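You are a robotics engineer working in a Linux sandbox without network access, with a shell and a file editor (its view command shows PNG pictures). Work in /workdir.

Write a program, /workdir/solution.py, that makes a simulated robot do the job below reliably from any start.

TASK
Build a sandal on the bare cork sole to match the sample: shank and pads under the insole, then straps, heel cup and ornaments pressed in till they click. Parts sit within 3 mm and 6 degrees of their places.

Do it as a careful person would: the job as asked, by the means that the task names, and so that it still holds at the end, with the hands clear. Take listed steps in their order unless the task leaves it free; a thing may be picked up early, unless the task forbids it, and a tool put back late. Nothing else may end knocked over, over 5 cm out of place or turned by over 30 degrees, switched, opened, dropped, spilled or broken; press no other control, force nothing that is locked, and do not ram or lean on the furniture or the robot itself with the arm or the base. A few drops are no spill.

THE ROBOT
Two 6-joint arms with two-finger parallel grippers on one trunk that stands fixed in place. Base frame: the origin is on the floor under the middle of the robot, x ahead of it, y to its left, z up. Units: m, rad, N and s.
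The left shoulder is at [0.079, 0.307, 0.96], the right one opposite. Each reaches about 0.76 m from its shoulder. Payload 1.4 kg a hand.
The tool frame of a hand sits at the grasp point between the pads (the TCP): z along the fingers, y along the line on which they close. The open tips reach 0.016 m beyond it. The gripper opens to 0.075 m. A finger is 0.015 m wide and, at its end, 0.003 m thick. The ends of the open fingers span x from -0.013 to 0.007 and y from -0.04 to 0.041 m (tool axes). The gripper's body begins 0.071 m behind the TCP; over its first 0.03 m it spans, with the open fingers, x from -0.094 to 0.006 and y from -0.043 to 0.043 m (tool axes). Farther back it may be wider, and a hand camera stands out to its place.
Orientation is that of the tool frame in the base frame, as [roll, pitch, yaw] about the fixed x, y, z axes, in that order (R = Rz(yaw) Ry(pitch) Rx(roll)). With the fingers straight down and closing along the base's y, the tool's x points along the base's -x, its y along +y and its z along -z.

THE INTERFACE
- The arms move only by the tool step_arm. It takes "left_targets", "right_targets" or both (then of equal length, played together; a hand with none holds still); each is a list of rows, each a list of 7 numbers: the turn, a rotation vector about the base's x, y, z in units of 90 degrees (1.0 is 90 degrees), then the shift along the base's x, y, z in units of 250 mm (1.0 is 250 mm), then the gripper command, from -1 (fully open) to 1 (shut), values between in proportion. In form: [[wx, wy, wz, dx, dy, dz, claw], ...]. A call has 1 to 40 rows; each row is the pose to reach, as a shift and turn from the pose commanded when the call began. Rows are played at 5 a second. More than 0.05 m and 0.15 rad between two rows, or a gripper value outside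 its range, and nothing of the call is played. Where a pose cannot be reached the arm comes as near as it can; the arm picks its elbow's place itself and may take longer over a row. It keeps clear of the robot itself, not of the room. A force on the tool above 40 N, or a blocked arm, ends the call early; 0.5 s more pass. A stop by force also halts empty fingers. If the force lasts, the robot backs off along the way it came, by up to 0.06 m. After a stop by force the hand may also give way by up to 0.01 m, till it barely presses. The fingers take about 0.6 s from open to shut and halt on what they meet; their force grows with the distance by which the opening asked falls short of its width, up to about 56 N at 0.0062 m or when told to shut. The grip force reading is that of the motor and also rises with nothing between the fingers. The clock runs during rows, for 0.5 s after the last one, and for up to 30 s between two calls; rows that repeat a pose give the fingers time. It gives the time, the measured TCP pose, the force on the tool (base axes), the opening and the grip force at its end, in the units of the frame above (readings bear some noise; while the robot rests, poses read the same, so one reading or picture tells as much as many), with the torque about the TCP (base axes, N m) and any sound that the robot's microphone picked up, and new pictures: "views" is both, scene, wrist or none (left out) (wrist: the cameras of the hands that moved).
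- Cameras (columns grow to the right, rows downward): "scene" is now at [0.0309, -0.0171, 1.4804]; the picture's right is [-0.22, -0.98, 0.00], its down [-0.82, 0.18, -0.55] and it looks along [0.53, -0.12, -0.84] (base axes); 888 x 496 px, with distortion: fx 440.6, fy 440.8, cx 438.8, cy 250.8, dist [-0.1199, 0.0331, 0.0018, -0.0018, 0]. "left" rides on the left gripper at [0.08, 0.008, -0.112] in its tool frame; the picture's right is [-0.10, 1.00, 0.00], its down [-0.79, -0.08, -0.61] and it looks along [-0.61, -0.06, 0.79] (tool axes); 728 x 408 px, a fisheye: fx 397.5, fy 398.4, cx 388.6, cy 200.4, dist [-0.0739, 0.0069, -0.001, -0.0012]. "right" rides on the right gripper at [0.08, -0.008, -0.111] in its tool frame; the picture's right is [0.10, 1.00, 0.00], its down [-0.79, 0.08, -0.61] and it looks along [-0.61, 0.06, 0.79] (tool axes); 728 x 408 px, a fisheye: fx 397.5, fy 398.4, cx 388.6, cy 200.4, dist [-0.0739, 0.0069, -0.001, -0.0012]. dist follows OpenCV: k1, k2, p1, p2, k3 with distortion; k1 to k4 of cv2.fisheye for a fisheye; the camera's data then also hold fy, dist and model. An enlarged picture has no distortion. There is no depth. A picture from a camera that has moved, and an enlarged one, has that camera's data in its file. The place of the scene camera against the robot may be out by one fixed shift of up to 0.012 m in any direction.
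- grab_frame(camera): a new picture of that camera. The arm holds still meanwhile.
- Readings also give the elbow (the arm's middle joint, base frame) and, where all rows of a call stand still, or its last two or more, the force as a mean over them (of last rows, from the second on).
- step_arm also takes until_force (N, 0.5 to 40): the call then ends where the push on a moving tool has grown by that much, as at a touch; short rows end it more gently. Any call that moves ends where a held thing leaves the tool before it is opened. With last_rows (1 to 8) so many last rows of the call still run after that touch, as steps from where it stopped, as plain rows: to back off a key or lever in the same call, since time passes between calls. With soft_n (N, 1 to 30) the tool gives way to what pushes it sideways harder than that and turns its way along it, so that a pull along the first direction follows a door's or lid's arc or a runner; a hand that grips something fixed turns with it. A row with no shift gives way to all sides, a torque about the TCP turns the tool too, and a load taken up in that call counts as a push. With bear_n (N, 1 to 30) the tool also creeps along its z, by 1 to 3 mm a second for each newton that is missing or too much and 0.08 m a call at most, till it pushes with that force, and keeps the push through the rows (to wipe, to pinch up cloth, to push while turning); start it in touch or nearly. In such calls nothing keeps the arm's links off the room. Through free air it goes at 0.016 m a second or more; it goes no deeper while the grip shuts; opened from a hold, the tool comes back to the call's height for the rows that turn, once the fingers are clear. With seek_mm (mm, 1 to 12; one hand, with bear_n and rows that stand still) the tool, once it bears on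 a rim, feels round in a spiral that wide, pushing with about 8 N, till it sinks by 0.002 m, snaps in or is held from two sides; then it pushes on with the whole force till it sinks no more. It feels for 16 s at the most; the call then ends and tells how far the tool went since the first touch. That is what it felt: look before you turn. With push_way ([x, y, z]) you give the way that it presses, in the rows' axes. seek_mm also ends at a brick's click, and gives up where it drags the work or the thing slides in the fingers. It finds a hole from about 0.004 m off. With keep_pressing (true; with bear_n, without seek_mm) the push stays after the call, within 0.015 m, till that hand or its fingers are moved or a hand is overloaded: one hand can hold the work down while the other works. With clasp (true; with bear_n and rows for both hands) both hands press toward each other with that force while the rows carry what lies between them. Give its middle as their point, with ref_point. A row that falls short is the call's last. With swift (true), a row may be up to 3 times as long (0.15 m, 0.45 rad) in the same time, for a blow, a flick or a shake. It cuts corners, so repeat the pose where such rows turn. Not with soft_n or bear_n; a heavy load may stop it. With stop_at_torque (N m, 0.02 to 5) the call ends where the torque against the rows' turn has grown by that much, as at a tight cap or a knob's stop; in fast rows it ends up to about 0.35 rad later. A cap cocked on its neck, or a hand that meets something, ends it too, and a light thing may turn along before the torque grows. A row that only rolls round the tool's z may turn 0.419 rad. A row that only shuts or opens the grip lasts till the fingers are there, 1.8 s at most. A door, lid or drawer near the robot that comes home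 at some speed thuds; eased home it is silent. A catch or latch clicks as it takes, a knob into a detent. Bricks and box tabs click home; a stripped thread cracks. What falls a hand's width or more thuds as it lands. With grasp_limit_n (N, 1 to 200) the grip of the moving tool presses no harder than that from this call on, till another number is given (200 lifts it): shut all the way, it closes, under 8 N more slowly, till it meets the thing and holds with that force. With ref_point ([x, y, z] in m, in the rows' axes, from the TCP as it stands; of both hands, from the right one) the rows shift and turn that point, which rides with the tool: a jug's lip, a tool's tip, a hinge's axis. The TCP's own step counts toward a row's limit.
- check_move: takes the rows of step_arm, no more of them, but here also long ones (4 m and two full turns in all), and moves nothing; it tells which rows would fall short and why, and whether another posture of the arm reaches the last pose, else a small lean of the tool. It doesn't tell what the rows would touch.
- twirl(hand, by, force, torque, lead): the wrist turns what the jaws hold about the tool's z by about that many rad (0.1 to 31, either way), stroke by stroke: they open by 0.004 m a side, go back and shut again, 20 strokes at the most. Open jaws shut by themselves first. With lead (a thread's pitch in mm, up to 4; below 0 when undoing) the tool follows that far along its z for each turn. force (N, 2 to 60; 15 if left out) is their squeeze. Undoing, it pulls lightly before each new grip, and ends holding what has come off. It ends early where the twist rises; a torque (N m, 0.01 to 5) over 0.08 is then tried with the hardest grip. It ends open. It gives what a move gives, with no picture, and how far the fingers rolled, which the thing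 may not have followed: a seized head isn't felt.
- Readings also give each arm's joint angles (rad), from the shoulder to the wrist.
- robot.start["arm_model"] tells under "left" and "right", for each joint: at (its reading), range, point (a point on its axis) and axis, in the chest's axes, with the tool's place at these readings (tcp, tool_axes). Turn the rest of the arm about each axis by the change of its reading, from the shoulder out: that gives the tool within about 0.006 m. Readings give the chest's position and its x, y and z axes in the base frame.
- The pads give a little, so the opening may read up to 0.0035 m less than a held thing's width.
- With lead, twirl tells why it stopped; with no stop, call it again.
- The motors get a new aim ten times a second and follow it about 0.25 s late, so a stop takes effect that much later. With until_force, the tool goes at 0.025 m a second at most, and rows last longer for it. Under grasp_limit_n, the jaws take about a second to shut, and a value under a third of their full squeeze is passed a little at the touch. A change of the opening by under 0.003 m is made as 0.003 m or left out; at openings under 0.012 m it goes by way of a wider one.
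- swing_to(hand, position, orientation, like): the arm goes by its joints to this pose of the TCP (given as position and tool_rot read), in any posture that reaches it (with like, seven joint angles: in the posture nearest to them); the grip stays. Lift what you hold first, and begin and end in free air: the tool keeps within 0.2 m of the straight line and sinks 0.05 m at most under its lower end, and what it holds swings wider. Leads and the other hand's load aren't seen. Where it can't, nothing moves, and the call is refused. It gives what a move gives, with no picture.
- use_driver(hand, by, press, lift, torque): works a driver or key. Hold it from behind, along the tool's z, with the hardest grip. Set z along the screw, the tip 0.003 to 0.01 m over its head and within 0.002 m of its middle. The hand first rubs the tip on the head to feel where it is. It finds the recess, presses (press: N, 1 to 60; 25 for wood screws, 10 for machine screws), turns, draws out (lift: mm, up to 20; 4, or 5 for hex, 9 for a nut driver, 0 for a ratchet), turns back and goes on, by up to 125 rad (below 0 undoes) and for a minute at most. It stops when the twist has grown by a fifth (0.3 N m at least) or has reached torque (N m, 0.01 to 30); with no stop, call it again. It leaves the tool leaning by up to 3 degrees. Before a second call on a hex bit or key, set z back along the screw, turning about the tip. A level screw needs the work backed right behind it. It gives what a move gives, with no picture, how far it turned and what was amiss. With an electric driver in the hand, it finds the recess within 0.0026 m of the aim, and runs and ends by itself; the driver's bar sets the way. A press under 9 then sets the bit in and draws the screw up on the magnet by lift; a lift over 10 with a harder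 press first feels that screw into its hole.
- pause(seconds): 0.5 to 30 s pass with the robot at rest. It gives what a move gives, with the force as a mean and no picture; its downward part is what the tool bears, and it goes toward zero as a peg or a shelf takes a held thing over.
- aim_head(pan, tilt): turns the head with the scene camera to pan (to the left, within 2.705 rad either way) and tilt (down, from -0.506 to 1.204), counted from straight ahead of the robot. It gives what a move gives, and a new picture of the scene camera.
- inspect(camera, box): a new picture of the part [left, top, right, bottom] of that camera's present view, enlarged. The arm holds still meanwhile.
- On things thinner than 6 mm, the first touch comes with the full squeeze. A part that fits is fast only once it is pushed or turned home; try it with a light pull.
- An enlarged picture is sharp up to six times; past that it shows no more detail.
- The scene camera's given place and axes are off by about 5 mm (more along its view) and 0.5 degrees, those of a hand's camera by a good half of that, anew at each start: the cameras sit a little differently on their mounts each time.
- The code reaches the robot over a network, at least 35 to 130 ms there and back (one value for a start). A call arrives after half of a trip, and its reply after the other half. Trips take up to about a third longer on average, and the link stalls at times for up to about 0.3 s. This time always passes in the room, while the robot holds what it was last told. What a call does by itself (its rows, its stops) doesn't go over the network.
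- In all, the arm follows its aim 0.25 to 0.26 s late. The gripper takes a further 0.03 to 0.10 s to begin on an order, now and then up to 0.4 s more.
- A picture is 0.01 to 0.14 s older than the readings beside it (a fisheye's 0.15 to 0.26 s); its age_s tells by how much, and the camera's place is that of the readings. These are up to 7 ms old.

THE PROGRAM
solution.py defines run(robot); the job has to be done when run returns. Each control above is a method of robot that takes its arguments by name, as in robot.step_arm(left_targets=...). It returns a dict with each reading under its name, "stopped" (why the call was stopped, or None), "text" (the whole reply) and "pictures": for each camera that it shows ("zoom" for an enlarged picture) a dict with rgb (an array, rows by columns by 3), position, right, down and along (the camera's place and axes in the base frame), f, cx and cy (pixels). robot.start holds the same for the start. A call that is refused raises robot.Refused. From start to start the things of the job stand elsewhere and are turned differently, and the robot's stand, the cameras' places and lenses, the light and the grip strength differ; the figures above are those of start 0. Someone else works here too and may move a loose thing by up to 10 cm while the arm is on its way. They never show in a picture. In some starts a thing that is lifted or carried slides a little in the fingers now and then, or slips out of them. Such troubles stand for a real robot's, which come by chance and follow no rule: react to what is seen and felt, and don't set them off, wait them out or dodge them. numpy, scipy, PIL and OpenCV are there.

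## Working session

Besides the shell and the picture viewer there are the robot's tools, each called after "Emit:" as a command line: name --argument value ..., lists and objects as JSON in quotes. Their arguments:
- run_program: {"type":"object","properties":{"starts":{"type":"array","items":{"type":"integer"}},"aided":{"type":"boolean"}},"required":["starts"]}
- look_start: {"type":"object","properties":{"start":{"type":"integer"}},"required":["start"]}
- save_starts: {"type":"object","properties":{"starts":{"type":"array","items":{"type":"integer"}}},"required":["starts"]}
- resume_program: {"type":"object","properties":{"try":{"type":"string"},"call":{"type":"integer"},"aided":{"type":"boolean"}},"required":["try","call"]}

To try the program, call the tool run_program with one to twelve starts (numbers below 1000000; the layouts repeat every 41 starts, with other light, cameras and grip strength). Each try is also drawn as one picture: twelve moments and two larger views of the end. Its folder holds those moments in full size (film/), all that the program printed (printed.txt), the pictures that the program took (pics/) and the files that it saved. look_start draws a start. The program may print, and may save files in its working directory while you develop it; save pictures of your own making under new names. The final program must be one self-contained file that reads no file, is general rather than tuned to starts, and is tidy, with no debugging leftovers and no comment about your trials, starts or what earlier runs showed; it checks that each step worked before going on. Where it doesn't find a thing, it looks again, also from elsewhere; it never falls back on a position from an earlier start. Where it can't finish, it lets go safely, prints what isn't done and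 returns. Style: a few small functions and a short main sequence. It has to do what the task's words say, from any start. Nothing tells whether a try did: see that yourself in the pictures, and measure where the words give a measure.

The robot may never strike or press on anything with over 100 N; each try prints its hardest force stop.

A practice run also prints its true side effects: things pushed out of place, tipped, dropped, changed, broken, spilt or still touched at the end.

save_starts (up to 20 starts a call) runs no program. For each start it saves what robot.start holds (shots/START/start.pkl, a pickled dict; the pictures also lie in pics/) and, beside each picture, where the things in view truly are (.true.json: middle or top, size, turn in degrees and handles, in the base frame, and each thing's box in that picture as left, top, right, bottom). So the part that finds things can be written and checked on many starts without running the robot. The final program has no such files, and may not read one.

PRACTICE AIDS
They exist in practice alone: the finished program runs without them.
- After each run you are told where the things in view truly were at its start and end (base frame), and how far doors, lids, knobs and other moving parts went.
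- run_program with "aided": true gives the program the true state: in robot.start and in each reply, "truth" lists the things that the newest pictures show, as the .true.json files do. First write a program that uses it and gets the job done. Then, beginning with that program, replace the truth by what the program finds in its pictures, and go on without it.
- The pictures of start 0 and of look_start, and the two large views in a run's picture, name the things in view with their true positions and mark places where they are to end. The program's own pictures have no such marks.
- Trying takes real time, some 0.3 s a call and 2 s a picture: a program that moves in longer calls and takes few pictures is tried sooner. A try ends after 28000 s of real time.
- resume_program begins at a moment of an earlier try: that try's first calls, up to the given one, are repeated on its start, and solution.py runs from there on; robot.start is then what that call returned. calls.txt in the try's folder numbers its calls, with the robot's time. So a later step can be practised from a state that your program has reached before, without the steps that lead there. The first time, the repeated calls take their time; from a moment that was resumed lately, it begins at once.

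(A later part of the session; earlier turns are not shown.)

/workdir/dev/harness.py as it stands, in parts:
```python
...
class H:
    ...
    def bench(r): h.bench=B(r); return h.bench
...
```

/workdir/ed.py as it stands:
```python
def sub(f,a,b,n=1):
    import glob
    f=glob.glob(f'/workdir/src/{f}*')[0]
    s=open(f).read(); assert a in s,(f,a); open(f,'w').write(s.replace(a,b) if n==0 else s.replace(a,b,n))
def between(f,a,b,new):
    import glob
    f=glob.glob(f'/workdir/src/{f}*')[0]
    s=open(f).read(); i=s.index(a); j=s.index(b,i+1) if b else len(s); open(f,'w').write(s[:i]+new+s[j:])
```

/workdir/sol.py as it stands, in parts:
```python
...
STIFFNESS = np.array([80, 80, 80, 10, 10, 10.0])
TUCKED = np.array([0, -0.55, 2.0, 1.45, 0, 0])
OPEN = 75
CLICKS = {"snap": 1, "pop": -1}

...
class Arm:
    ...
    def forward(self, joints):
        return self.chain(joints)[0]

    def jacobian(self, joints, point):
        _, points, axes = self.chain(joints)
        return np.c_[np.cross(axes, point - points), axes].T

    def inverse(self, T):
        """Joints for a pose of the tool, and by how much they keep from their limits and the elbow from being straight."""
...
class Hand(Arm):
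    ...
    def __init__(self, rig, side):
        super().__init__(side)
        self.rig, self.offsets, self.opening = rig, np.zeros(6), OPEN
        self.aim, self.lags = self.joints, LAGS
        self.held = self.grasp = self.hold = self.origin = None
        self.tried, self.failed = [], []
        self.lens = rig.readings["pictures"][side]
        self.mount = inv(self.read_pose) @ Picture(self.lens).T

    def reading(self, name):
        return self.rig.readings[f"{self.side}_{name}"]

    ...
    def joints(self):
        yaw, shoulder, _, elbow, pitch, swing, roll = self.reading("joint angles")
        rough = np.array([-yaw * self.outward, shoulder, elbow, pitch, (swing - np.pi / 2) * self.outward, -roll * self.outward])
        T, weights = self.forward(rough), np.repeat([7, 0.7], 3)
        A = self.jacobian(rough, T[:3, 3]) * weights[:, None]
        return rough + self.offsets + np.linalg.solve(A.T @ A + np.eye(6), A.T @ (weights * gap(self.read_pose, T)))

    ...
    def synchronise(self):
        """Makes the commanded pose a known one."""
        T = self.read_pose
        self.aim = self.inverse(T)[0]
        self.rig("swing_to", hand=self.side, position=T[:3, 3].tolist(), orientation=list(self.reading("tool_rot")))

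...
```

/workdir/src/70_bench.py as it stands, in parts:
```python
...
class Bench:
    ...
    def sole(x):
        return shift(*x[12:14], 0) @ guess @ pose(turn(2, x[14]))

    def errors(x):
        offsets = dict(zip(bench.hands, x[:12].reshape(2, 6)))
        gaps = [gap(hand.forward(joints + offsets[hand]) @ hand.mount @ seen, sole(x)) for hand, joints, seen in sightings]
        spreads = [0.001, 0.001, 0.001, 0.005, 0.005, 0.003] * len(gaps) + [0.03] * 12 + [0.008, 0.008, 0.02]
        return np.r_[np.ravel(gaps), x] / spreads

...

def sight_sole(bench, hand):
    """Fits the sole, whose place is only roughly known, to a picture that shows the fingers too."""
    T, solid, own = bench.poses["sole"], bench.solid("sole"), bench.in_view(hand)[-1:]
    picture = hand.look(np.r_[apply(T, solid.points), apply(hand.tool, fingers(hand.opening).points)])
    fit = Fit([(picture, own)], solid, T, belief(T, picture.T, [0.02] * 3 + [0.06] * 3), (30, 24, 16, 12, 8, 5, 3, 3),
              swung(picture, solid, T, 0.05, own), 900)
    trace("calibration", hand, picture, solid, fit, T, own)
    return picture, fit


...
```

```bash
cd /workdir && cat src/60_plan.py
```

```text
# ---------------------------------------------------------------- planning

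LEANS, STANDOFF = range(-50, 51, 10), 0.035
STOP_TILTS = {**dict.fromkeys(UPPERS, (0, 90)), **{name: TILTS[name][1:2] for name in STUDS}}
HALF_TURNS = {"heel cup": (120,), "buckle": (75, 82), **dict.fromkeys(STUDS, (90,))}
SIGHT_LINE = np.linspace((80, 0, -112), (45, 0, -35), 4) * MM


@functools.lru_cache(maxsize=80)
def hand_balls(opening):
    """Balls (x, y, z, radius) that stand for the gripper, in the tool frame."""
    depths = np.r_[16:-24:-4, -24:-63:-9.5]
    front, back, inner, outer = (np.interp(-depths, -np.array(FINGER_RINGS)[:, 0], v) for v in np.array(FINGER_RINGS).T[1:])
    edges = [(front, outer), (back, np.minimum(outer, inner + 3)), ((front + back) / 2, outer / 2 + 1)]
    balls = [np.c_[x, side * (opening / 2 + y), depths, (16 - depths) / 20] for x, y in edges for side in (-1, 1)]
    balls.append(np.c_[tips(opening) / MM, np.zeros(4)])
    balls.append([(-92, side * (opening / 2 + y), -54, 2) for side in (-1, 1) for y in (4, 16, 28)])
    balls.append([(x, y, -75, 12) for x in (-88, -44, 0) for y in np.linspace(-1, 1, 5) * max(35, opening / 2 + 15)])
    balls.append([(85, 0, -115, 23), (45, 0, -115, 24), (-44, 0, -115, 38), (-44, 0, -155, 38)])
    return np.concatenate(balls) * MM


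class Room:
    """Distances to the things on the table, to the wall, to the furniture beside the table and to the robot's plate."""
    CELL, LAYERS = 0.002, 80

    def __init__(self, table, things):
        self.table, self.corner = table, np.r_[table[0] - 0.04, TABLE_Z]
        heights = np.zeros(((TABLE_SIZE + 0.08) / self.CELL).astype(int))
        for solid, T in things:
            points = (apply(T, solid.skin[0]) - self.corner) / self.CELL
            cells = np.clip(np.rint(points[:, :2]).astype(int), 0, np.array(heights.shape) - 1)
            np.maximum.at(heights, tuple(cells.T), points[:, 2] - 1)
        layers = [np.full(heights.shape, 0.06, np.float32)]
        for k in range(self.LAYERS):
            across = (cv2.distanceTransform((heights <= k).astype(np.uint8), cv2.DIST_L2, 3) - 0.5) * self.CELL
            layers.append(np.minimum(across, layers[-1] + 0.8 * self.CELL))
        self.field = np.stack(layers[1:], -1)

    def distances(self, points):
        """From the things, from the surroundings and from the table's top."""
        x, y, z = np.moveaxis(points, -1, 0)
        cells = np.clip(np.rint((points - self.corner) / self.CELL).astype(int), 0, np.array(self.field.shape) - 1)
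        things = self.field[tuple(np.moveaxis(cells, -1, 0))] + np.maximum(z - TABLE_Z - self.LAYERS * self.CELL, 0)
        inside = np.minimum(y - self.table[0, 1], self.table[1, 1] - y)
        beside = np.minimum(np.max([inside + 0.06, z - 0.975, 0.13 - x], 0), np.max([inside + 0.12, z - 1.25, 0.27 - x], 0))
        plate = np.hypot(np.maximum(x - 0.16, 0), np.maximum(np.abs(z - 0.84) - 0.045, 0)) - 0.002
        return np.array([things, np.min([beside, self.table[1, 0] - x, plate], 0), z - TABLE_Z])

    def distance(self, points):
        return self.distances(points)[:2].min(0)

    def clearances(self, arm, joints, balls):
        """The least of each of those distances for an arm in these postures."""
        T, points, axes = arm.chain(joints)
        links = np.stack([points[:, 2], points[:, 2:4].mean(1), points[:, 3], points[:, 4] + 0.062 * axes[:, 4],
                          points[:, 4] - 0.04 * axes[:, 4]], 1)
        centres = np.concatenate([apply(T, balls[:, :3]), links], 1).astype(np.float32)
        return (self.distances(centres) - np.r_[balls[:, 3], 0.055, 0.05, 0.05, 0.04, 0.04]).min(-1)

    def clearance(self, arm, joints, balls):
        """Least distance of an arm from everything but the table, and its least height over that."""
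        things, around, height = self.clearances(arm, joints, balls)
        return np.minimum(things, around), height


class Grasp:
    """A way to hold a part: the tool's pose in the part's frame, and the width between the fingers (mm)."""

    def __init__(self, name, flip, centre, axis, lean, ahead=-UP, spare=5, floor=None, wall=False, pinch=None, cost=0.0,
                 final=True):
        self.cost, self.final, self.width = cost, final, np.inf
        for _ in range(4 if wall else 1):
            y = unit(np.array(axis, float))
            z = Rotation.from_rotvec(y * np.radians(lean)).apply(unit(ahead - y * (y @ ahead)))
            R = np.c_[np.cross(y, z) * flip, y * flip, z]
            self.T = pose(R, (np.array(centre) - 13 * z) * MM)
            if floor is not None:
                self.T[2, 3] += floor * MM - apply(self.T, tips(0))[:, 2].min()
            held = self.between(name, 20 if wall else 80)
            if len(held) < 12:
                return
            if wall:
                normal = R @ np.linalg.svd(held - held.mean(0), full_matrices=False)[2][2]
                axis = normal * np.sign(normal @ y)
        low, high = held[:, 1].min(), held[:, 1].max()
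        if pinch is not None:
            off = abs(apply(self.T, held[held[:, 1] > high - 0.3] * MM)[:, 1].mean() / MM - pinch)
            if off > 2:
                return
        self.T, self.away = self.T @ shift(0, (low + high) / 2 * MM, 0), unit(-z - 2 * ahead) @ R
        if held[:, 2].min() > -50 and (high - low < 8.5 or not wall):
            self.width, self.opening = high - low, round(min(OPEN, high - low + 2 * spare))

    def entries(self, askew):
        """Poses of the tool in which to shut the fingers: a thin part turns into line when it is pinched askew."""
        angles = np.array([-0.42, -0.21, 0.21, 0.42]) * min(1, 10 / self.width)
        turns = np.r_[turn(0, angles), turn(2, angles)] if askew else np.eye(3)[None]
        return self.T @ shift(0, 0, 0.013) @ pose(turns) @ shift(0, 0, -0.013)

    def between(self, name, reach):
        """Points of the part (mm, tool frame) that lie in the fingers' way."""
        x, y, z = points = apply(inv(self.T), SOLIDS[name].skin[0]).T / MM
        rings = np.array(FINGER_RINGS)
        back, outer = (np.interp(-z, -rings[:, 0], rings[:, k]) for k in (2, 4))
        return points.T[(z < 17) & (x < 7.5) & (x > np.minimum(back, -7.5)) & (np.abs(y) < reach / 2 + outer)]


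def strap_grasps(name):
    """From above by the edges; by the wall while it lies on an edge; and by a leg, aslant, to stand it up."""
    (line, normals), edge = arch_of(name), SLOTS[name][3] / 2 + 3
    yield from (dict(centre=(0, 0, line[:, 1].max() - 5), axis=(0, 1, 0), lean=lean, spare=4) for lean in LEANS)
    legs = [(0, z, slant) for z in (11, 13, 17, 24, 32) for slant in (-45, 43, 47, 51, 53) if z < 0.5 * line[:, 1].max()]
    walls = [(i, line[i, 1], slant) for i in np.linspace(1, len(line) // 2, 5).astype(int) for slant in range(-45, 46, 15)]
    for (i, z, slant), side in itertools.product(legs + walls, (1, -1)):
        yield dict(centre=(line[i, 0], side * (edge - (edge / 2 - 3 if slant > 30 else 9)), z), lean=side * slant, wall=True,
                   axis=(normals[i, 0], 0, normals[i, 1]), ahead=np.array([0, -side, 0]), spare=6, final=False)


def cup_grasps(_):
    """Across both sides, where a press bears on all tabs alike; across the front, to stand it up; or by the rim."""
    for y, lean in itertools.product((11, 14, 17, 20), LEANS):
        yield dict(centre=(0, y, 38), axis=(1, 0, 0), lean=lean, pinch=CUP_MIDDLE)
    for lean in range(-180, 46, 15):
        yield dict(centre=(0, 35, 24), axis=(1, 0, 0), lean=lean, final=False)
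    wall = curve(mirrored(CUP_WALL), 29)
    for i, lean in itertools.product((2, 5, 8, 11, 14, 17, 20, 23, 26), range(-75, 76, 15)):
        yield dict(centre=wall[i] - 8 * UP, axis=(*normals_of(wall)[i], 0), lean=lean, spare=4, wall=True, cost=2,
                   final=7 < i < 21)


def round_grasps(name):
    """With the lowest corner of the pads at the middle; and from all sides, for a stud that has fallen over."""
    for lean in range(0, 56, 5):
        c, s = np.cos(np.radians(lean)), np.sin(np.radians(lean))
        aside = 7.7 * c - 4.2 * s - np.interp(lean, (0, 15, 30, 55), (7.7, 3.7, 1.8, -1))
        yield dict(centre=(0, aside, 0), axis=(1, 0, 0), lean=lean, floor=5.3 if name in STUDS else 3.3)
    for lean, corner in itertools.product(range(0, 181, 15) if name in STUDS else (), (-5.3, 5.3)):
        centre = turn(0, np.radians(lean)) @ (0, corner, 1.5) + 8 * UP
        yield dict(centre=centre, axis=(1, 0, 0), lean=lean, cost=0.5, final=False)


def flat_grasps(name):
    """Square to the part's sides; or askew, where there is no other way to reach it."""
    centre, floor, axes = {"shank": ((0, 0, 0), 1.5, (0,)), "forefoot pad": ((0, 0, 0), 3.3, (90, 0, 35, -35)),
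                           "insole": ((-2, -18, 0), -4.5, (1.7,)), "buckle": ((0, 0, 0), 2.8, (90, 0, 65, -65))}[name]
    for (rank, yaw), lean in itertools.product(enumerate(axes), (-57, *LEANS, 57)):
        yield dict(centre=centre, axis=turn(2, np.radians(yaw))[:, 0], lean=lean, cost=1.5 * rank, final=rank < 2,
                   floor=0.3 if name == "buckle" and rank else floor)
    if name == "shank":
        for y, slope, lean in itertools.product((-27, 27), (-30, -20, -10, 10, 20, 30), (-25, 0, 25)):
            yield dict(centre=(0, y, 1), axis=turn(1, np.radians(slope))[:, 0], lean=lean, cost=abs(slope) / 10, final=False)
    elif name == "buckle":
        for lean, corner in itertools.product(range(-180, 180, 15), (-4, 0, 4)):
            yield dict(centre=turn(0, np.radians(lean)) @ (0, corner, 1.5) + UP, axis=(1, 0, 0), lean=lean, cost=2, final=False)
    elif name == "insole":
        for lean in range(-20, 21, 5):
            yield dict(centre=centre, axis=(1, 0.03, 0), lean=lean, floor=0.6, cost=2 + abs(lean) / 5)
        for slope, lean in itertools.product((-12, -6, 6, 12), (-20, 0, 20)):
            yield dict(centre=(-2, -18, -abs(slope) / 2), axis=(1, 0.03, np.radians(slope)), lean=lean, cost=3, final=False)


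@functools.cache
def grasps_of(name):
    ways = strap_grasps if name in ARCHES else cup_grasps if name in UPPERS else round_grasps if name in ROUND else flat_grasps
    grasps = [Grasp(name, flip, **way) for way in ways(name) for flip in (1, -1)]
    return [grasp for grasp in grasps if grasp.width < OPEN - 4]


def grazing(name, grasp):
    """Cost of seeing the part and its seat from a low angle; infinite for a grasp that cannot seat it."""
    steepness = unit((grasp.T @ [*SIGHT_LINE[0], 1])[:3] - grasp.T[:3, 3])[2]
    return max(0, 0.6 - steepness) * (30 if name == "insole" else 10) if grasp.final else np.inf


def posture_costs(arm, room, tools, opening):
    """Cost of bringing the tool to each of these poses; infinite where that cannot be done."""
    costs, can = np.full(len(tools), np.inf), np.flatnonzero(tools[:, 2, 2] < -0.5)
    joints, play = arm.inverse(tools[can])
    can, joints, play = (v[play > 0.06] for v in (can, joints, play))
    hover, hover_play = arm.inverse(backed(tools[can], STANDOFF + 0.005))
    play = np.min([play, hover_play, arm.inverse(raised(tools[can], 0.02))[1]], 0)
    can, joints, hover, play = (v[play > 0.04] for v in (can, joints, hover, play))
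    if len(can):
        free, height = room.clearance(arm, joints, hand_balls(opening))
        free = np.minimum(free, room.clearance(arm, hover, hand_balls(opening)[-4:])[0])
        cramped = 0.006 / np.maximum(free, 2e-4) - 5000 * np.minimum(free, 0) + 0.001 / np.maximum(height, 1e-4)
        strained = 4 * (1 + tools[can, 2, 2]) + 0.08 / play + np.interp(joints[:, 2], (0.5, 0.9, 1.25), (6, 1, 0))
        blinkered = 3 * np.clip(1 - room.distance(apply(tools[can], SIGHT_LINE)).min(1) / 0.035, 0, 1)
        costs[can] = np.where((free > -0.004) & (height > 0.0005), cramped + strained + blinkered, np.inf)
    return costs


def laid_down(name, poses, grip, opening):
    """Resting poses of a held part, leant and lifted just enough for the hand to clear the table, and what that costs."""
    _, first, kind = np.unique(poses[:, 2].round(4) + 0.0, axis=0, return_index=True, return_inverse=True)
    leans, balls = np.radians([0, -3, 3, -6, 6, -9, 9]), hand_balls(opening)
    turns = grip @ pose(turn(1, leans)) @ inv(grip)
    ways = poses[first, None] @ turns
    bottom = apply(ways, SOLIDS[name].points)[..., 2].min(-1)
    drop = np.maximum(bottom + 0.0015 - (apply(ways @ grip, balls[:, :3])[..., 2] - balls[:, 3]).min(-1), 0)
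    costs = np.where(drop < 0.015, 25 * np.abs(leans) + 0.7 * drop / MM, np.inf)
    best = (kind.ravel(), costs.argmin(1)[kind.ravel()])
    return pose(p=np.outer((TABLE_Z - bottom + drop)[best], UP)) @ poses @ turns[best[1]], costs[best]


def grasp_costs(arms, room, name, poses):
    """Costs by arm, grasp and pose of the part."""
    return np.array([[g.cost + posture_costs(arm, room, poses @ g.T, g.opening) for g in grasps_of(name)] for arm in arms])


def stop_costs(arms, room, name, poses):
    """Costs of putting the part down, and of taking it up, by arm, grasp and resting pose."""
    costs = np.full((2, len(arms), len(grasps_of(name)), len(poses)), np.inf, np.float32)
    for (a, arm), (g, grasp) in itertools.product(enumerate(arms), enumerate(grasps_of(name))):
        laid, awkward = laid_down(name, poses, grasp.T, grasp.opening)
        can = np.isfinite(awkward)
        costs[:, a, g, can] = grasp.cost + awkward[can] + posture_costs(arm, room, laid[can] @ grasp.T, grasp.opening)
        costs[1, a, g, awkward > 0.65] = np.inf
    return costs


def free_places(name, room, tilts):
    """Resting poses on free spots of the table, for a part to be put down and taken anew."""
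    (x0, y0), (x1, y1) = room.table
    spots = np.array([(x, y, TABLE_Z) for x in np.arange(max(x0 + 0.06, 0.26), min(x1 - 0.07, 0.58), 0.01)
                      for y in np.arange(max(y0 + 0.12, -0.5), min(y1 - 0.12, 0.5), 0.01)])
    free = room.distance(spots) - min(SOLIDS[name].radius, 0.042)
    merit, chosen = np.where(free > 0.008, np.minimum(free, 0.04), 0), []
    while merit.max() > 0 and len(chosen) < 36:
        chosen.append(spots[merit.argmax()])
        merit[np.linalg.norm(spots - chosen[-1], axis=1) < 0.055] = 0
    poses = [lying(name, tilt, x, y, yaw) for x, y, _ in chosen for tilt in tilts for yaw in yaws_of(name, tilt, 20)]
    poses = np.reshape(poses, (-1, 4, 4))
    points = apply(poses, few(SOLIDS[name].skin[0]))
    return poses[(room.distance(points).min(1) > 0.008) & ((points[..., :2] > room.table[0]) & (points[..., :2] < room.table[1])).all((1, 2))]


class Plan:
    """What the rest of a part's way to its seat costs, by arm and grasp, directly or by way of stops on the table."""

    def __init__(self, arms, name, T, seat_pose, room):
        self.arms, self.name, self.room, self.twins = arms, name, room, twins_of(name)
        self.half_turns = HALF_TURNS.get(name, ()) if T[2, 2] < -0.3 else ()
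        self.stops = self.onward = None
        self.seats = shift(0, 0, 0.012 if name in INLAYS else 0.005) @ seat_pose @ self.twins
        self.ahead = 2 * grasp_costs(arms, room, name, self.seats).min(2) + [grazing(name, g) for g in grasps_of(name)]

    def consider_stops(self):
        """Works out in which poses the part can be put down, and the cost from each onward."""
        if self.stops is None:
            places = free_places(self.name, self.room, STOP_TILTS.get(self.name, (0,)) + self.half_turns)
            twins = self.twins[::12 if self.name in STUDS else 2 if self.name in ROUND else 1]
            self.stops = (places[:, None] @ twins).reshape(-1, 4, 4)
            down, up = stop_costs(self.arms, self.room, self.name, self.stops)
            if self.half_turns:
                rests = np.array([settled(self.name, T) @ twins for T in places]).reshape(-1, 4, 4)
                up = stop_costs(self.arms, self.room, self.name, rests)[1]
            for _ in range(3):
                onward = (up + self.ahead[..., None]).min((0, 1)).reshape(-1, len(twins)).min(1)
                self.onward = 6 + np.repeat(onward, len(twins))
                self.ahead = np.minimum(self.ahead, (down + self.onward).min(2, initial=np.inf))

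    def options(self, T, room, habit, askew):
        """The best of the ways to take the part at T: its whole cost, its own share of that, arm, grasp and tool pose."""
        grasps, rest = grasps_of(self.name), (afloat if perched(self.name, T) else settled)(self.name, T)
        tools = np.array([(rest @ self.twins[:, None] @ grasp.entries(askew)).reshape(-1, 4, 4) for grasp in grasps])
        openings = [min(OPEN, grasp.opening + 8 * askew) for grasp in grasps]
        own = np.array([[grasp.cost + 4 * askew + posture_costs(arm, room, *way) for grasp, *way in zip(grasps, tools, openings)]
                        for arm in self.arms])
        if (own + self.ahead[..., None]).min() > 10.5:
            self.consider_stops()
        tools = T @ inv(rest) @ tools
        costs = own + self.ahead[..., None]
        for cost, arm in zip(costs, self.arms):
            hovers = arm.inverse(backed(tools, STANDOFF))[0]
            cost += habit * np.minimum(np.abs(hovers - arm.joints).max(-1), 0.6)
            cost += sum(4 * np.exp(-10 * np.square(hovers - joints).sum(-1)) for joints in arm.failed)
        a, g, k = np.unravel_index(costs.argmin(), costs.shape)
        grasp = copy.copy(grasps[g])
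        grasp.opening = openings[g]
        return costs[a, g, k], own[a, g, k], self.arms[a], grasp, tools[g, k]

    def choose(self, T, room, habit):
        """The best arm, grasp and tool pose for the part at T: by habit near the present posture, and unlike any that failed."""
        best = self.options(T, room, habit, False)
        if best[1] > 12 or np.isinf(best[0]):
            best = min(best, self.options(T, room, habit, True), key=lambda option: option[0])
        if np.isinf(best[0]):
            raise Trouble(f"no hand can get at the {self.name}")
        return best[2:]

    def goal(self, arm, grasp, grip):
        """Where to take the part, given the tool's true pose in its frame, and whether that is the seat."""
        opening = grasp.opening
        direct = 2 * posture_costs(arm, self.room, self.seats @ grip, opening) + grazing(self.name, grasp)
        if direct.min() > 9:
            self.consider_stops()
            poses, awkward = laid_down(self.name, self.stops, grip, opening)
            away = np.abs(arm.inverse(poses @ grip)[0] - arm.joints).max(-1)
            costs = posture_costs(arm, self.room, poses @ grip, opening) + awkward + self.onward + 0.3 * away
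            if costs.min(initial=np.inf) < direct.min():
                return poses[costs.argmin()], False
        if np.isinf(direct.min()):
            raise Trouble(f"there is no place for the {self.name}")
        return self.seats[direct.argmin()], True


def route(hand, goal, room, load=None):
    """Corners of a short, clear way to these joint positions. A load (points in the tool frame) stays over the table."""
    def lifts(joints):
        raised = [hand.inverse(shift(0, 0, h) @ hand.forward(joints)) for h in (0.03, 0.06, 0.1, 0.15)]
        return [joints] + [u for u, play in raised if play > 0.04]

    def drawn_in(joints, part):
        return joints + part * (TUCKED - joints) * [0, 1, 1, 1, 1, 0]

    start, best = hand.joints, (np.inf, None)
    balls = hand_balls(round(max(hand.width, hand.opening)))
    balls = balls if load is None else np.r_[balls, np.c_[load, np.zeros(len(load))]]
    for a, b, part in itertools.product(lifts(start), lifts(goal), (0, 0.25, 0.55, 1)):
        corners = np.array([start, a, drawn_in(a, part), drawn_in(b, part), b, goal])
        run = np.r_[0, np.cumsum(np.abs(np.diff(corners, axis=0)) @ [0.4, 0.4, 0.3, 0.2, 0.2, 0.08])]
        if run[-1] < best[0]:
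            at = np.linspace(0, run[-1], int(run[-1] / 0.015) + 2)
            path = np.stack([np.interp(at, run, joint) for joint in corners.T], 1)
            free = room.clearances(hand, path, balls).T
            ends = np.minimum(free[0], free[-1])
            margins = np.minimum((0.035, 0.025, 0.025), ends + (1, 0.01, 1))
            cost = run[-1] + 800 * (np.maximum(margins - free, 0) ** 2).sum() + 10 * (free < np.minimum(ends, 0.002) - 0.001).sum()
            if load is not None:
                cost += 2 * np.maximum(room.table[0] + 0.04 - hand.forward(path)[:, :2, 3], 0).sum()
            best = min(best, (cost, [c for c, step in zip(corners[1:], np.diff(run)) if step > 1e-6] or [goal]), key=lambda b: b[0])
    if best[0] > 20:
        raise Trouble("there is no clear way")
    return best[1]


def viewpoints(hand, room, point, near, far, height):
    """Joint positions, at least so high over the table, at which the hand's camera sees this point above the fingers."""
    middle, spread = np.array([0, 0.4, 1.5, 0.7, 0, 0]), np.array([1.4, 0.8, 1.0, 0.75, 0.6, 1.8])
    joints = middle + spread * np.random.default_rng(0).uniform(-1, 1, (120000, 6))
    local = apply(inv(hand.forward(joints) @ hand.mount), np.array([point]))[:, 0]
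    distance = np.linalg.norm(local, axis=1)
    joints = joints[(unit(local) @ unit(np.array([0, -0.17, 1])) > 0.993) & (distance > near) & (distance < far)]
    free, above = room.clearance(hand, joints, hand_balls(OPEN))
    tools = hand.forward(joints)
    return joints[(free > 0.04) & (above > height) & (tools[:, 2, 2] < -0.6) & ((tools @ hand.mount)[:, 2, 2] < -0.6)]
```

```bash
cd /workdir && cat dev/caltest2.py dev/harness.py full.sh t.sh sum.sh dev/res.py
```

```text
from caltest import *
Q0=np.array([0,.53,1.55,1.05,0,0])
def solve(r,sp=(1e-3,1e-3,1e-3,.005,.005,.003),po=(.008,.007,.013,.045,.025,.045),pb=.002,ps=(.012,.012,.01),loss='soft_l1',mo=(0,.004,.01,0,0,0)):
    guess=r['guess']
    sole=lambda x: shift(*x[18:20],0)@guess@pose(turn(2,x[20]))
    def fk(x):
        out={}
        for s,v in zip(A,x[:18].reshape(2,9)):
            b=v[6:]+(A[s].forward(Q0)-A[s].forward(Q0+v[:6]+mo))[:3,3]
            out[s]=(v[:6]+mo,b)
        return out
    def errors(x):
        o=fk(x)
        g=[gap(shift(o[s][1])@A[s].forward(j+o[s][0])@r['mounts'][s]@seen,sole(x)) for s,j,seen in r['cal']]
        return np.r_[np.ravel(g),x]/np.r_[list(sp)*len(g),po,[pb]*3,po,[pb]*3,ps]
    x=least_squares(errors,np.zeros(21),loss=loss,f_scale=2,x_scale=np.r_[po,[pb]*3,po,[pb]*3,ps]).x
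    return fk(x),sole(x),errors(x)
def score(r,o,S):
    fr=(middle_of('sole',S)-r['truesole']['centre'])*[1,1,0]
    return np.array([apply(shift(o[s][1])@A[s].forward(j+o[s][0])@r['mounts'][s],p[None])[0]-c-fr for s,j,p,c,w,n in r['later']])*1e3,fr*1e3
def ev(verbose=False,**k):
    W=[];FR=[];Y=[];RES=[]
    for name,r in D.items():
        o,S,x=solve(r,**k); e,fr=score(r,o,S); yaw=lambda T:(np.degrees(np.arctan2(T[1,0],T[0,0]))-r['truesole']['yaw']+180)%360-180
        W.append([np.percentile(np.hypot(*e[:,:2].T),97),np.percentile(np.abs(e[:,2]),97),np.abs(e[:,0]+fr[0]).max()]); FR.append(fr[:2]); Y.append(yaw(S)); RES.append(x[:-21].reshape(-1,6).std(0))
        if verbose: print(name,f'yaw {yaw(S):.1f}','frame',fr[:2],'worst',np.array(W[-1]),RES[-1])
    W=np.array(W); print(k,'mean',W.mean(0),'max',W.max(0),'yaw rms %.2f'%np.sqrt(np.mean(np.square(Y))),'frame rms',np.sqrt(np.mean(np.square(FR),0)),'res',np.mean(RES,0),flush=True)
if __name__=='__main__':
    ev(); ev(pb=1e-5); ev(pb=1e-5,mo=(0,)*6); ev(pb=1e-5,mo=(0,)*6,po=(.01,.01,.01,.04,.04,.04)); ev(pb=1e-5,mo=(0,)*6,po=(.01,.01,.01,.04,.04,.04),sp=(.0015,)*3+(.005,)*3); ev(pb=.001,mo=(0,)*6,po=(.01,.01,.01,.04,.04,.04),sp=(.0015,)*3+(.005,)*3)
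import sys,time,pickle,os; sys.path[:0]=['/workdir','/workdir/dev']
import sol
from sol import *
from logrig import Logged
np.set_printoptions(precision=1,suppress=True,linewidth=200)
U=np.array([1e3]*3+[57.3]*3)
class H:
    def __init__(s,robot):
        s.R=Logged(robot); s.out=open('trace.txt','w'); s.fits=[]; s.t0=time.time(); sol.trace=s.trace; s.bench=None; s.current=None
    def say(s,*a):
        with np.printoptions(precision=1,suppress=True): print(f'[{len(s.R.log)-1}]',*a,flush=True,file=s.out)
    def trace(s,what,*a):
        if a and isinstance(a[0],Hand) and len(a)>3 and isinstance(a[3],Fit):
            hand,p,solid,fit,T=a[:5]; others=a[5] if len(a)>5 else ()
            o=Outline(p,solid,fit.T,others,700); im=(255*(p.rgb/255.)**.7).astype(np.uint8)
            if len(o.points):
                off,pw=o.measure(p,3)
                for x,u,b in zip(o.pixels,off,pw): cv2.circle(im,tuple((x*16).astype(int)),16,(0,255,0) if abs(u)<1.5 and b>.3 else (255,0,255),-1,cv2.LINE_AA,4)
            n=len(s.R.log)-1; cv2.imwrite(f'f{n:04d}_{what.replace(" ","_")}.jpg',im[...,::-1])
            s.fits.append((n,what,{k:v for k,v in p.__dict__.items() if k not in('rgb','blurs')},fit.T,T,hand.tool,hand.width)); pickle.dump(s.fits,open('fits.pkl','wb'))
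            s.say(what,hand.side[0],f'q {fit.quality:.2f} n {fit.seen}',gap(fit.T,T)*U)
        elif what=='built': s.say('BUILT',*a,s.true_seat(a[0])); s.check(a[0])
        elif what in('touch','down','aim','pressed'): s.say(what,*a,s.true_seat(s.current,what!='pressed'))
        elif what=='gripped': s.current=a[0]; s.say(what,*a)
        else: s.say(what,*a)
    def true_seat(s,name,mouth=False):
        from tf import TRUE
        tr=s.truth()
        if 'cork sole' not in tr: return ''
        k=[x for kk,x in tr.items() if kk.startswith(TRUE.get(name,name))]
        if not k: return ''
        S=lying('sole',0,*tr['cork sole']['centre'][:2],np.radians(tr['cork sole']['yaw']))
        return f"TRUE {((np.array(k[0]['centre'])-middle_of(name,S@SEATS[name]))*1e3-UP*DEPTHS[name]*mouth).round(1)} yaw {(k[0]['yaw']-tr['cork sole']['yaw']+90)%180-90} tilt {k[0]['tilt']}"
    def check(s,tag=''):
        b=s.bench; st=dict(table=b.table,poses=b.poses,built=b.built,correction=b.correction,strayed=b.strayed,hands=[{k:v for k,v in h.__dict__.items() if k!='rig'} for h in b.hands])
        n=len(s.R.log)-1; pickle.dump(st,open(f'state{n}.pkl','wb')); s.say('CHECKPOINT',tag,'t',b.rig.readings['time_s'],'wall',round(time.time()-s.t0))
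    def restore(s,path):
        st=pickle.load(open(path,'rb')); b=s.bench=Bench.__new__(Bench); b.rig=Rig(s.R); b.hands=[]
        for d in st.pop('hands'):
            h=Hand.__new__(Hand); h.__dict__.update(dict(tried=[],failed=[],hold=None),**d); h.rig=b.rig; b.hands.append(h)
        b.strayed=set(); b.__dict__.update(st); return b
    def truth(s):
        d={}
        for e in s.R.log:
            for t in e.get('truth') or []: d[t['name']]=t
        return d
    def compare(s):
        from tf import TRUE
        np.set_printoptions(precision=1)
        tr=s.truth(); out=[]
        for n,T in s.bench.poses.items():
            k=[x for kk,x in tr.items() if kk.startswith(TRUE.get(n,n))]
            if k: out.append(f"{n[:6]} {(middle_of(n,T)-k[0]['centre'])*1e3}")
        s.say(' '.join(out))

def full(robot):
    h=H(robot); B=sol.Bench
    def bench(r): h.bench=B(r); return h.bench
    sol.Bench=bench; cal=sol.calibrate
    def calibrate(b): cal(b); h.compare(); h.check('calibrated')
    sol.calibrate=calibrate
    try: sol.run(h.R)
    finally:
        for n in SEATS: h.say('END',n,h.true_seat(n))
        h.say('WALL',round(time.time()-h.t0),'MB',__import__('resource').getrusage(0).ru_maxrss//1024); h.R.save()
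cd /workdir; python3 build.py; cat > solution.py <<'F'
import sys; sys.path[:0]=['/workdir','/workdir/dev']
from harness import full
def run(robot): full(robot)
F
#!/bin/bash
# t.sh RUNDIR a b [exclude-regex]: trace lines of calls a..b
sed -E 's/ +/ /g; s/\[ /[/g; s/\. / /g; s/\.\]/]/g; s/-0 /0 /g' /workdir/runs/$1/trace.txt | awk -F'[][]' -v a=$2 -v b=$3 '$2>=a && $2<=b' | grep -v -E "^\[[0-9]+\] (${4:-ZZZ})" | cut -c1-135
#!/bin/bash
# summary of runs with prefix $1
for d in /workdir/runs/$1*; do echo "== $(basename $d) $(grep -h WALL $d/trace.txt) built $(grep -c BUILT $d/trace.txt) landings $(grep -c '] down' $d/trace.txt) picks $(grep -c gripped $d/trace.txt) strokes $(grep -c 'stroke 0.8' $d/trace.txt)"; grep -h -E "TROUBLE" $d/trace.txt | cut -c1-110 | head -${2:-8}; grep -h -E "\] END" $d/trace.txt | python3 -c "
import sys,re
for l in sys.stdin:
    m=re.search(r'END (.*) TRUE \[(.*)\] yaw (.*) tilt (.*)',l)
    if not m: print('   ?',l.strip()); continue
    v=[float(x) for x in m[2].split()]
    if sum(x*x for x in v)**.5>2.6 or float(m[4])>3 or abs(float(m[3]))>3 and 'stud' not in m[1] and m[1]!='heel pad': print('   OFF',m[1],v,m[3],m[4],end=';')
print()"; done
import sys
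run,n=sys.argv[1:3]; body=sys.argv[3] if len(sys.argv)>3 else 'for name in loose(b): build(b,name)'
open('/workdir/solution.py','w').write(f'''import sys; sys.path[:0]=['/workdir','/workdir/dev']
from harness import *
def run(robot):
    h=H(robot)
    try:
        b=h.restore('/workdir/runs/{run}/state{n}.pkl')
        {body}
    except Trouble as t: print('STOP',t)
    finally:
        for n in SEATS: h.say('END',n,h.true_seat(n))
        h.R.save()
''')
```

```bash
cd /workdir && cp -r src bak/src_059 && cat ed.py && python3 - <<'E'
from ed import *
sub('50','''TUCKED = np.array([0, -0.55, 2.0, 1.45, 0, 0])
''','''TUCKED = np.array([0, -0.55, 2.0, 1.45, 0, 0])
MIDWAY = np.array([0, 0.53, 1.55, 1.05, 0, 0])
''')
sub('50','''        self.rig, self.offsets, self.opening = rig, np.zeros(6), OPEN
''','''        self.rig, self.nominal, self.offsets, self.opening = rig, Arm(side), np.zeros(6), OPEN
''')
sub('50','''    def reading(self, name):
''','''    def adjust(self, offsets):
        """Takes on these offsets; in a middling posture they turn the tool without shifting it."""
        self.offsets = offsets
        self.base = self.nominal.base + (self.nominal.forward(MIDWAY) - self.nominal.forward(MIDWAY + offsets))[:3, 3]

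    def reading(self, name):
''')
sub('50','''        T, weights = self.forward(rough), np.repeat([7, 0.7], 3)
        A = self.jacobian(rough, T[:3, 3]) * weights[:, None]
''','''        T, weights = self.nominal.forward(rough), np.repeat([7, 0.7], 3)
        A = self.nominal.jacobian(rough, T[:3, 3]) * weights[:, None]
''')
sub('50','''        self.aim = self.inverse(T)[0]
''','''        self.aim = self.nominal.inverse(T)[0]
''')
between('70','''    def errors(x):
        offsets = dict''','''def sight_sole''','''    def errors(x):
        for hand, offsets in zip(bench.hands, x[:12].reshape(2, 6)):
            hand.adjust(offsets.copy())
        gaps = [gap(hand.forward(joints + hand.offsets) @ hand.mount @ seen, sole(x)) for hand, joints, seen in sightings]
        spreads = np.repeat([0.0015, 0.005] * len(gaps) + [0.01, 0.04] * 2 + [0.012], 3)
        return np.r_[np.ravel(gaps), x] / spreads

    x = least_squares(errors, np.zeros(15), loss="soft_l1", f_scale=2).x
    bench.poses["sole"] = sole(x)
    return errors(x)


''')
E
sed -n '/^def fit_offsets/,/^def sight_sole/p' src/70_bench.py; cat src/30_vision.py
```

```text
def sub(f,a,b,n=1):
    import glob
    f=glob.glob(f'/workdir/src/{f}*')[0]
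    s=open(f).read(); assert a in s,(f,a); open(f,'w').write(s.replace(a,b) if n==0 else s.replace(a,b,n))
def between(f,a,b,new):
    import glob
    f=glob.glob(f'/workdir/src/{f}*')[0]
    s=open(f).read(); i=s.index(a); j=s.index(b,i+1) if b else len(s); open(f,'w').write(s[:i]+new+s[j:])
def fit_offsets(bench, sightings, guess):
    """Joint offsets and the sole's pose that agree with all sightings: hand, joint readings, sole in the camera's frame."""
    def sole(x):
        return shift(*x[12:14], 0) @ guess @ pose(turn(2, x[14]))

    def errors(x):
        for hand, offsets in zip(bench.hands, x[:12].reshape(2, 6)):
            hand.adjust(offsets.copy())
        gaps = [gap(hand.forward(joints + hand.offsets) @ hand.mount @ seen, sole(x)) for hand, joints, seen in sightings]
        spreads = np.repeat([0.0015, 0.005] * len(gaps) + [0.01, 0.04] * 2 + [0.012], 3)
        return np.r_[np.ravel(gaps), x] / spreads

    x = least_squares(errors, np.zeros(15), loss="soft_l1", f_scale=2).x
    bench.poses["sole"] = sole(x)
    return errors(x)


def sight_sole(bench, hand):


# ---------------------------------------------------------------- seeing

def tone(rgb):
    """Brightness, redness and yellowness, such that light and colour cast only add to them."""
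    r, g, b = np.moveaxis(np.log(np.asarray(rgb, np.float32) + 6), -1, 0)
    return np.stack([0.35 * (r + g + b) / 3, 1.3 * (r - g), 0.9 * (g - b)], -1).astype(np.float32)


def sample(image, pixels):
    x, y = np.moveaxis(pixels.astype(np.float32), -1, 0)
    return cv2.remap(image, x, y, cv2.INTER_LINEAR, borderMode=cv2.BORDER_REPLICATE)


def raw_pixels(lens, points):
    """Where points in a camera's frame show in its distorted picture."""
    r = np.linalg.norm(points[:, :2], axis=1, keepdims=True) + 1e-9
    out = np.arctan2(r, points[:, 2:]) if lens["model"] == "fisheye" else r / points[:, 2:]
    return lens["f"] * out * (1 + lens["dist"][0] * out ** 2 + lens["dist"][1] * out ** 4) * points[:, :2] / r + [lens["cx"], lens["cy"]]


class Picture:
    """A picture without distortion and its camera's pose in some frame."""

    def __init__(self, shot, T=None):
        self.T = pose(np.c_[shot["right"], shot["down"], shot["along"]], shot["position"]) if T is None else T
        self.f, self.centre = shot["f"], np.array([shot["cx"], shot["cy"]]) - 0.5
        self.rgb = np.asarray(shot["rgb"])
        self.size = np.array(self.rgb.shape[1::-1])
        self.blurs = {}

    def placed(self, T):
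        other = copy.copy(self)
        other.T = T
        return other

    def scale(self, point):
        """Pixels to a metre at this point."""
        return self.f / ((point - self.T[:3, 3]) @ self.T[:3, 2])

    def tones(self, blur):
        if blur not in self.blurs:
            self.blurs[blur] = tone(cv2.GaussianBlur(self.rgb.astype(np.float32), (0, 0), blur))
        return self.blurs[blur]

    def pixels(self, points):
        local = (points - self.T[:3, 3]) @ self.T[:3, :3]
        return local[..., :2] / np.maximum(local[..., 2:], 1e-3) * self.f + self.centre

    def shows(self, points, margin=0):
        pixels = self.pixels(points)
        return ((pixels > margin) & (pixels < self.size - margin)).all(-1)

    def read(self, pixels, blur):
        return sample(self.tones(blur), pixels)


class Outline:
    """Points on the visible edges of a solid, with the change of tone to be expected across each."""

    def __init__(self, picture, solid, T, others=(), count=400):
        view = inv(picture.T)
        local = view @ T
        front = ((inv(local)[:3, 3] - solid.anchor) * solid.normal).sum(1) > 0
        a, b = front[solid.sides.T]
        edges = np.flatnonzero((a != b) | (a & solid.sharp))
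        ends = picture.pixels(apply(T, solid.ends[edges]))
        along = ends[:, 1] - ends[:, 0]
        shown = ((ends.max(1) > 0) & (ends.min(1) < picture.size)).all(1)
        run = np.r_[0, np.cumsum(np.minimum(np.linalg.norm(along, axis=1), 1000) * shown + 1e-9)]
        at = (np.arange(count) + (0.5 + 0.618 * np.arange(count)) % 1) / count * run[-1]
        k = np.maximum(np.searchsorted(run, at) - 1, 0)
        edge, part = edges[k], (at - run[k]) / (run[k + 1] - run[k])
        points = solid.ends[edge, 0] + part[:, None] * (solid.ends[edge, 1] - solid.ends[edge, 0])
        depth, pixels = apply(local, points)[:, 2], picture.pixels(apply(T, points))
        normal = unit(along[k])[:, ::-1] * [1, -1]
        rays = (np.r_[pixels - 0.05 * normal, pixels + 0.05 * normal] - picture.centre) / picture.f
        z, face = solid.hit(local, rays)
        own = face >= 0
        material = np.where(own, solid.material[face], TABLE)
        for other, place in others:
            z2, face2 = other.hit(view @ place, rays)
            nearer = z2 < z
            z[nearer], material[nearer], own[nearer] = z2[nearer], other.material[face2[nearer]], False
        z, own, material, face = (v.reshape(2, -1) for v in (z, own, material, face))
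        on = own & ((np.abs(z - depth) < 0.6 * MM) | (face[..., None] == solid.sides[edge]).any(-1))
        smooth = on.all(0) & (material[0] == material[1]) & (solid.normal[face].prod(0).sum(1) > 0.8)
        keep = on.any(0) & (on | (z > depth - 0.6 * MM)).all(0) & ~smooth & picture.shows(apply(T, points), 3) & (depth > 0.02)
        self.edge, self.part, self.points, self.normal = edge[keep], part[keep], points[keep], normal[keep]
        self.pixels, self.material, self.on = pixels[keep], material[:, keep], on[:, keep]
        self.change = TONES[self.material[1]] - TONES[self.material[0]]
        self.plain = np.linalg.norm(self.change, axis=1) < 0.05
        self.change[self.plain] = [0.1, 0, 0]
        self.spacing = run[-1] / count

    def strength(self, step):
        """How well steps of tone, one set for each point, agree with those expected: 0 to 1."""
        shape = (-1,) + (1,) * (step.ndim - 2)
        size = np.linalg.norm(self.change, axis=1).reshape(shape)
        seen = np.einsum("n...k,nk->n...", step, unit(self.change).astype(np.float32))
        seen = np.where(self.plain.reshape(shape), np.abs(step[..., 0]), seen)
        return np.maximum(seen, 0) / (np.abs(seen) + 0.25 * size + 0.03)

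    def measure(self, picture, reach):
        """Offset of the best edge within reach (pixels) along each point's normal, and its strength."""
        blur = 0.8 if reach < 10 else 1.5
        stride = max(0.5, reach / 16)
        s = np.arange(-reach, reach + 0.01, stride)
        line = self.pixels[:, None] + s[:, None] * self.normal[:, None]
        n, t = self.normal[:, None], self.normal[:, None, ::-1] * [1, -1]
        step = sum(picture.read(line + 1.3 * blur * n + k * t, blur) - picture.read(line - 1.3 * blur * n + k * t, blur)
                   for k in (-1.5, 0, 1.5)) / 3
        power = self.strength(step)
        peak = (power[:, 1:-1] >= power[:, :-2]) & (power[:, 1:-1] > power[:, 2:])
        best = np.argmax(peak * power[:, 1:-1] * (1 - 0.35 * (s[1:-1] / reach) ** 2), axis=1)
        rows = np.arange(len(best))
        a, b, c = (power[rows, best + i] for i in range(3))
        offset = s[best + 1] + stride * np.clip(0.5 * (a - c) / np.minimum(a - 2 * b + c, -1e-6), -1, 1)
        return offset, b * peak[rows, best]


def slopes(picture, outline, T):
    """Pixels by which each outline point moves along its normal for a nudge of the pose T."""
    world = apply(T, outline.points)
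    local = (world - picture.T[:3, 3]) @ picture.T[:3, :3]
    n = outline.normal
    g = np.c_[n, -(n * local[:, :2]).sum(1) / local[:, 2]] * (picture.f / local[:, 2:]) @ picture.T[:3, :3].T
    return np.c_[g, np.cross(world - T[:3, 3], g)]


def slide(picture, outline, reach):
    """The shift in the picture, up to reach pixels, at which the outline fits best, and how well."""
    stride = max(1.5, reach / 20)
    s = np.arange(-reach, reach + 0.01, stride)
    grid = np.stack(np.meshgrid(s, s), -1).reshape(-1, 2)
    blur = round(0.7 * stride * 2) / 2
    at, n = outline.pixels[:, None] + grid, 1.5 * blur * outline.normal[:, None]
    power = outline.strength(picture.read(at + n, blur) - picture.read(at - n, blur))
    weight = np.where(outline.plain, 0.3, 1.0)
    score = weight @ power / weight.sum() * (1 - 0.1 * (grid ** 2).sum(1) / reach ** 2)
    return grid[score.argmax()], score.max()


def swung(picture, solid, T, reach, others=()):
    """The pose T, swung about the camera by up to reach metres to where the solid's outline fits best."""
    outline = Outline(picture, solid, T, others, 250)
    if len(outline.points) < 15:
        return T
    eye, middle = picture.T[:3, 3], apply(T, outline.points).mean(0)
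    step = picture.T[:3, :2] @ slide(picture, outline, reach * picture.scale(middle))[0] / picture.scale(middle)
    R = Rotation.align_vectors([middle + step - eye], [middle - eye])[0].as_matrix()
    return pose(R, eye - R @ eye) @ T


def belief(T, pivot, spread):
    """Information on the pose T, from spreads of its shift and turn along and about the axes of a pivot."""
    back, arm = pivot[:3, :3].T, pivot[:3, 3] - T[:3, 3]
    A = np.block([[back, back @ np.cross(np.eye(3), arm).T], [0 * back, back]]) / np.array(spread)[:, None]
    return A.T @ A


class Fit:
    """The pose of a solid that best explains the edges in some pictures, given a guess and its spread."""

    def __init__(self, views, solid, guess, spread, reaches=(16, 8, 4, 3), start=None, count=500):
        self.T = guess if start is None else start
        prior = np.diag(1 / np.square(spread)) if np.ndim(spread) == 1 else spread
        self.quality, self.info, self.seen = 0.0, prior, 0
        for reach in reaches:
            outlines = [(p, Outline(p, solid, self.T, others, count)) for p, others in views]
            outlines = [(p, o) for p, o in outlines if len(o.points)]
            if sum(len(o.points) for _, o in outlines) < 15:
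                self.quality = 0.0
                return
            J = np.concatenate([slopes(p, o, self.T) for p, o in outlines])
            offset, power = np.concatenate([o.measure(p, reach) for p, o in outlines], axis=1)
            plain = np.concatenate([o.plain for _, o in outlines])
            density = np.concatenate([np.full(len(o.points), min(1, o.spacing / 12)) for _, o in outlines])
            trust = np.clip(power / 0.6, 0, 1) ** 2 * np.where(plain, 0.3, 1) * density
            d, pull = np.zeros(6), gap(guess, self.T)
            for scale in reach * np.geomspace(0.6, 0.2, 6):
                w = trust / (1 + ((offset - J @ d) / scale) ** 2) ** 2 / (0.7 * scale) ** 2
                self.info = J.T @ (w[:, None] * J) + prior
                d = np.linalg.solve(self.info, J.T @ (w * offset) + prior @ pull)
            self.T = nudged(self.T, d)
            good = (np.abs(offset - J @ d) < reach / 2) & (power > 0.3)
            self.quality, self.seen = np.average(good, weights=np.where(plain, 0.1, 1)), len(good)
```

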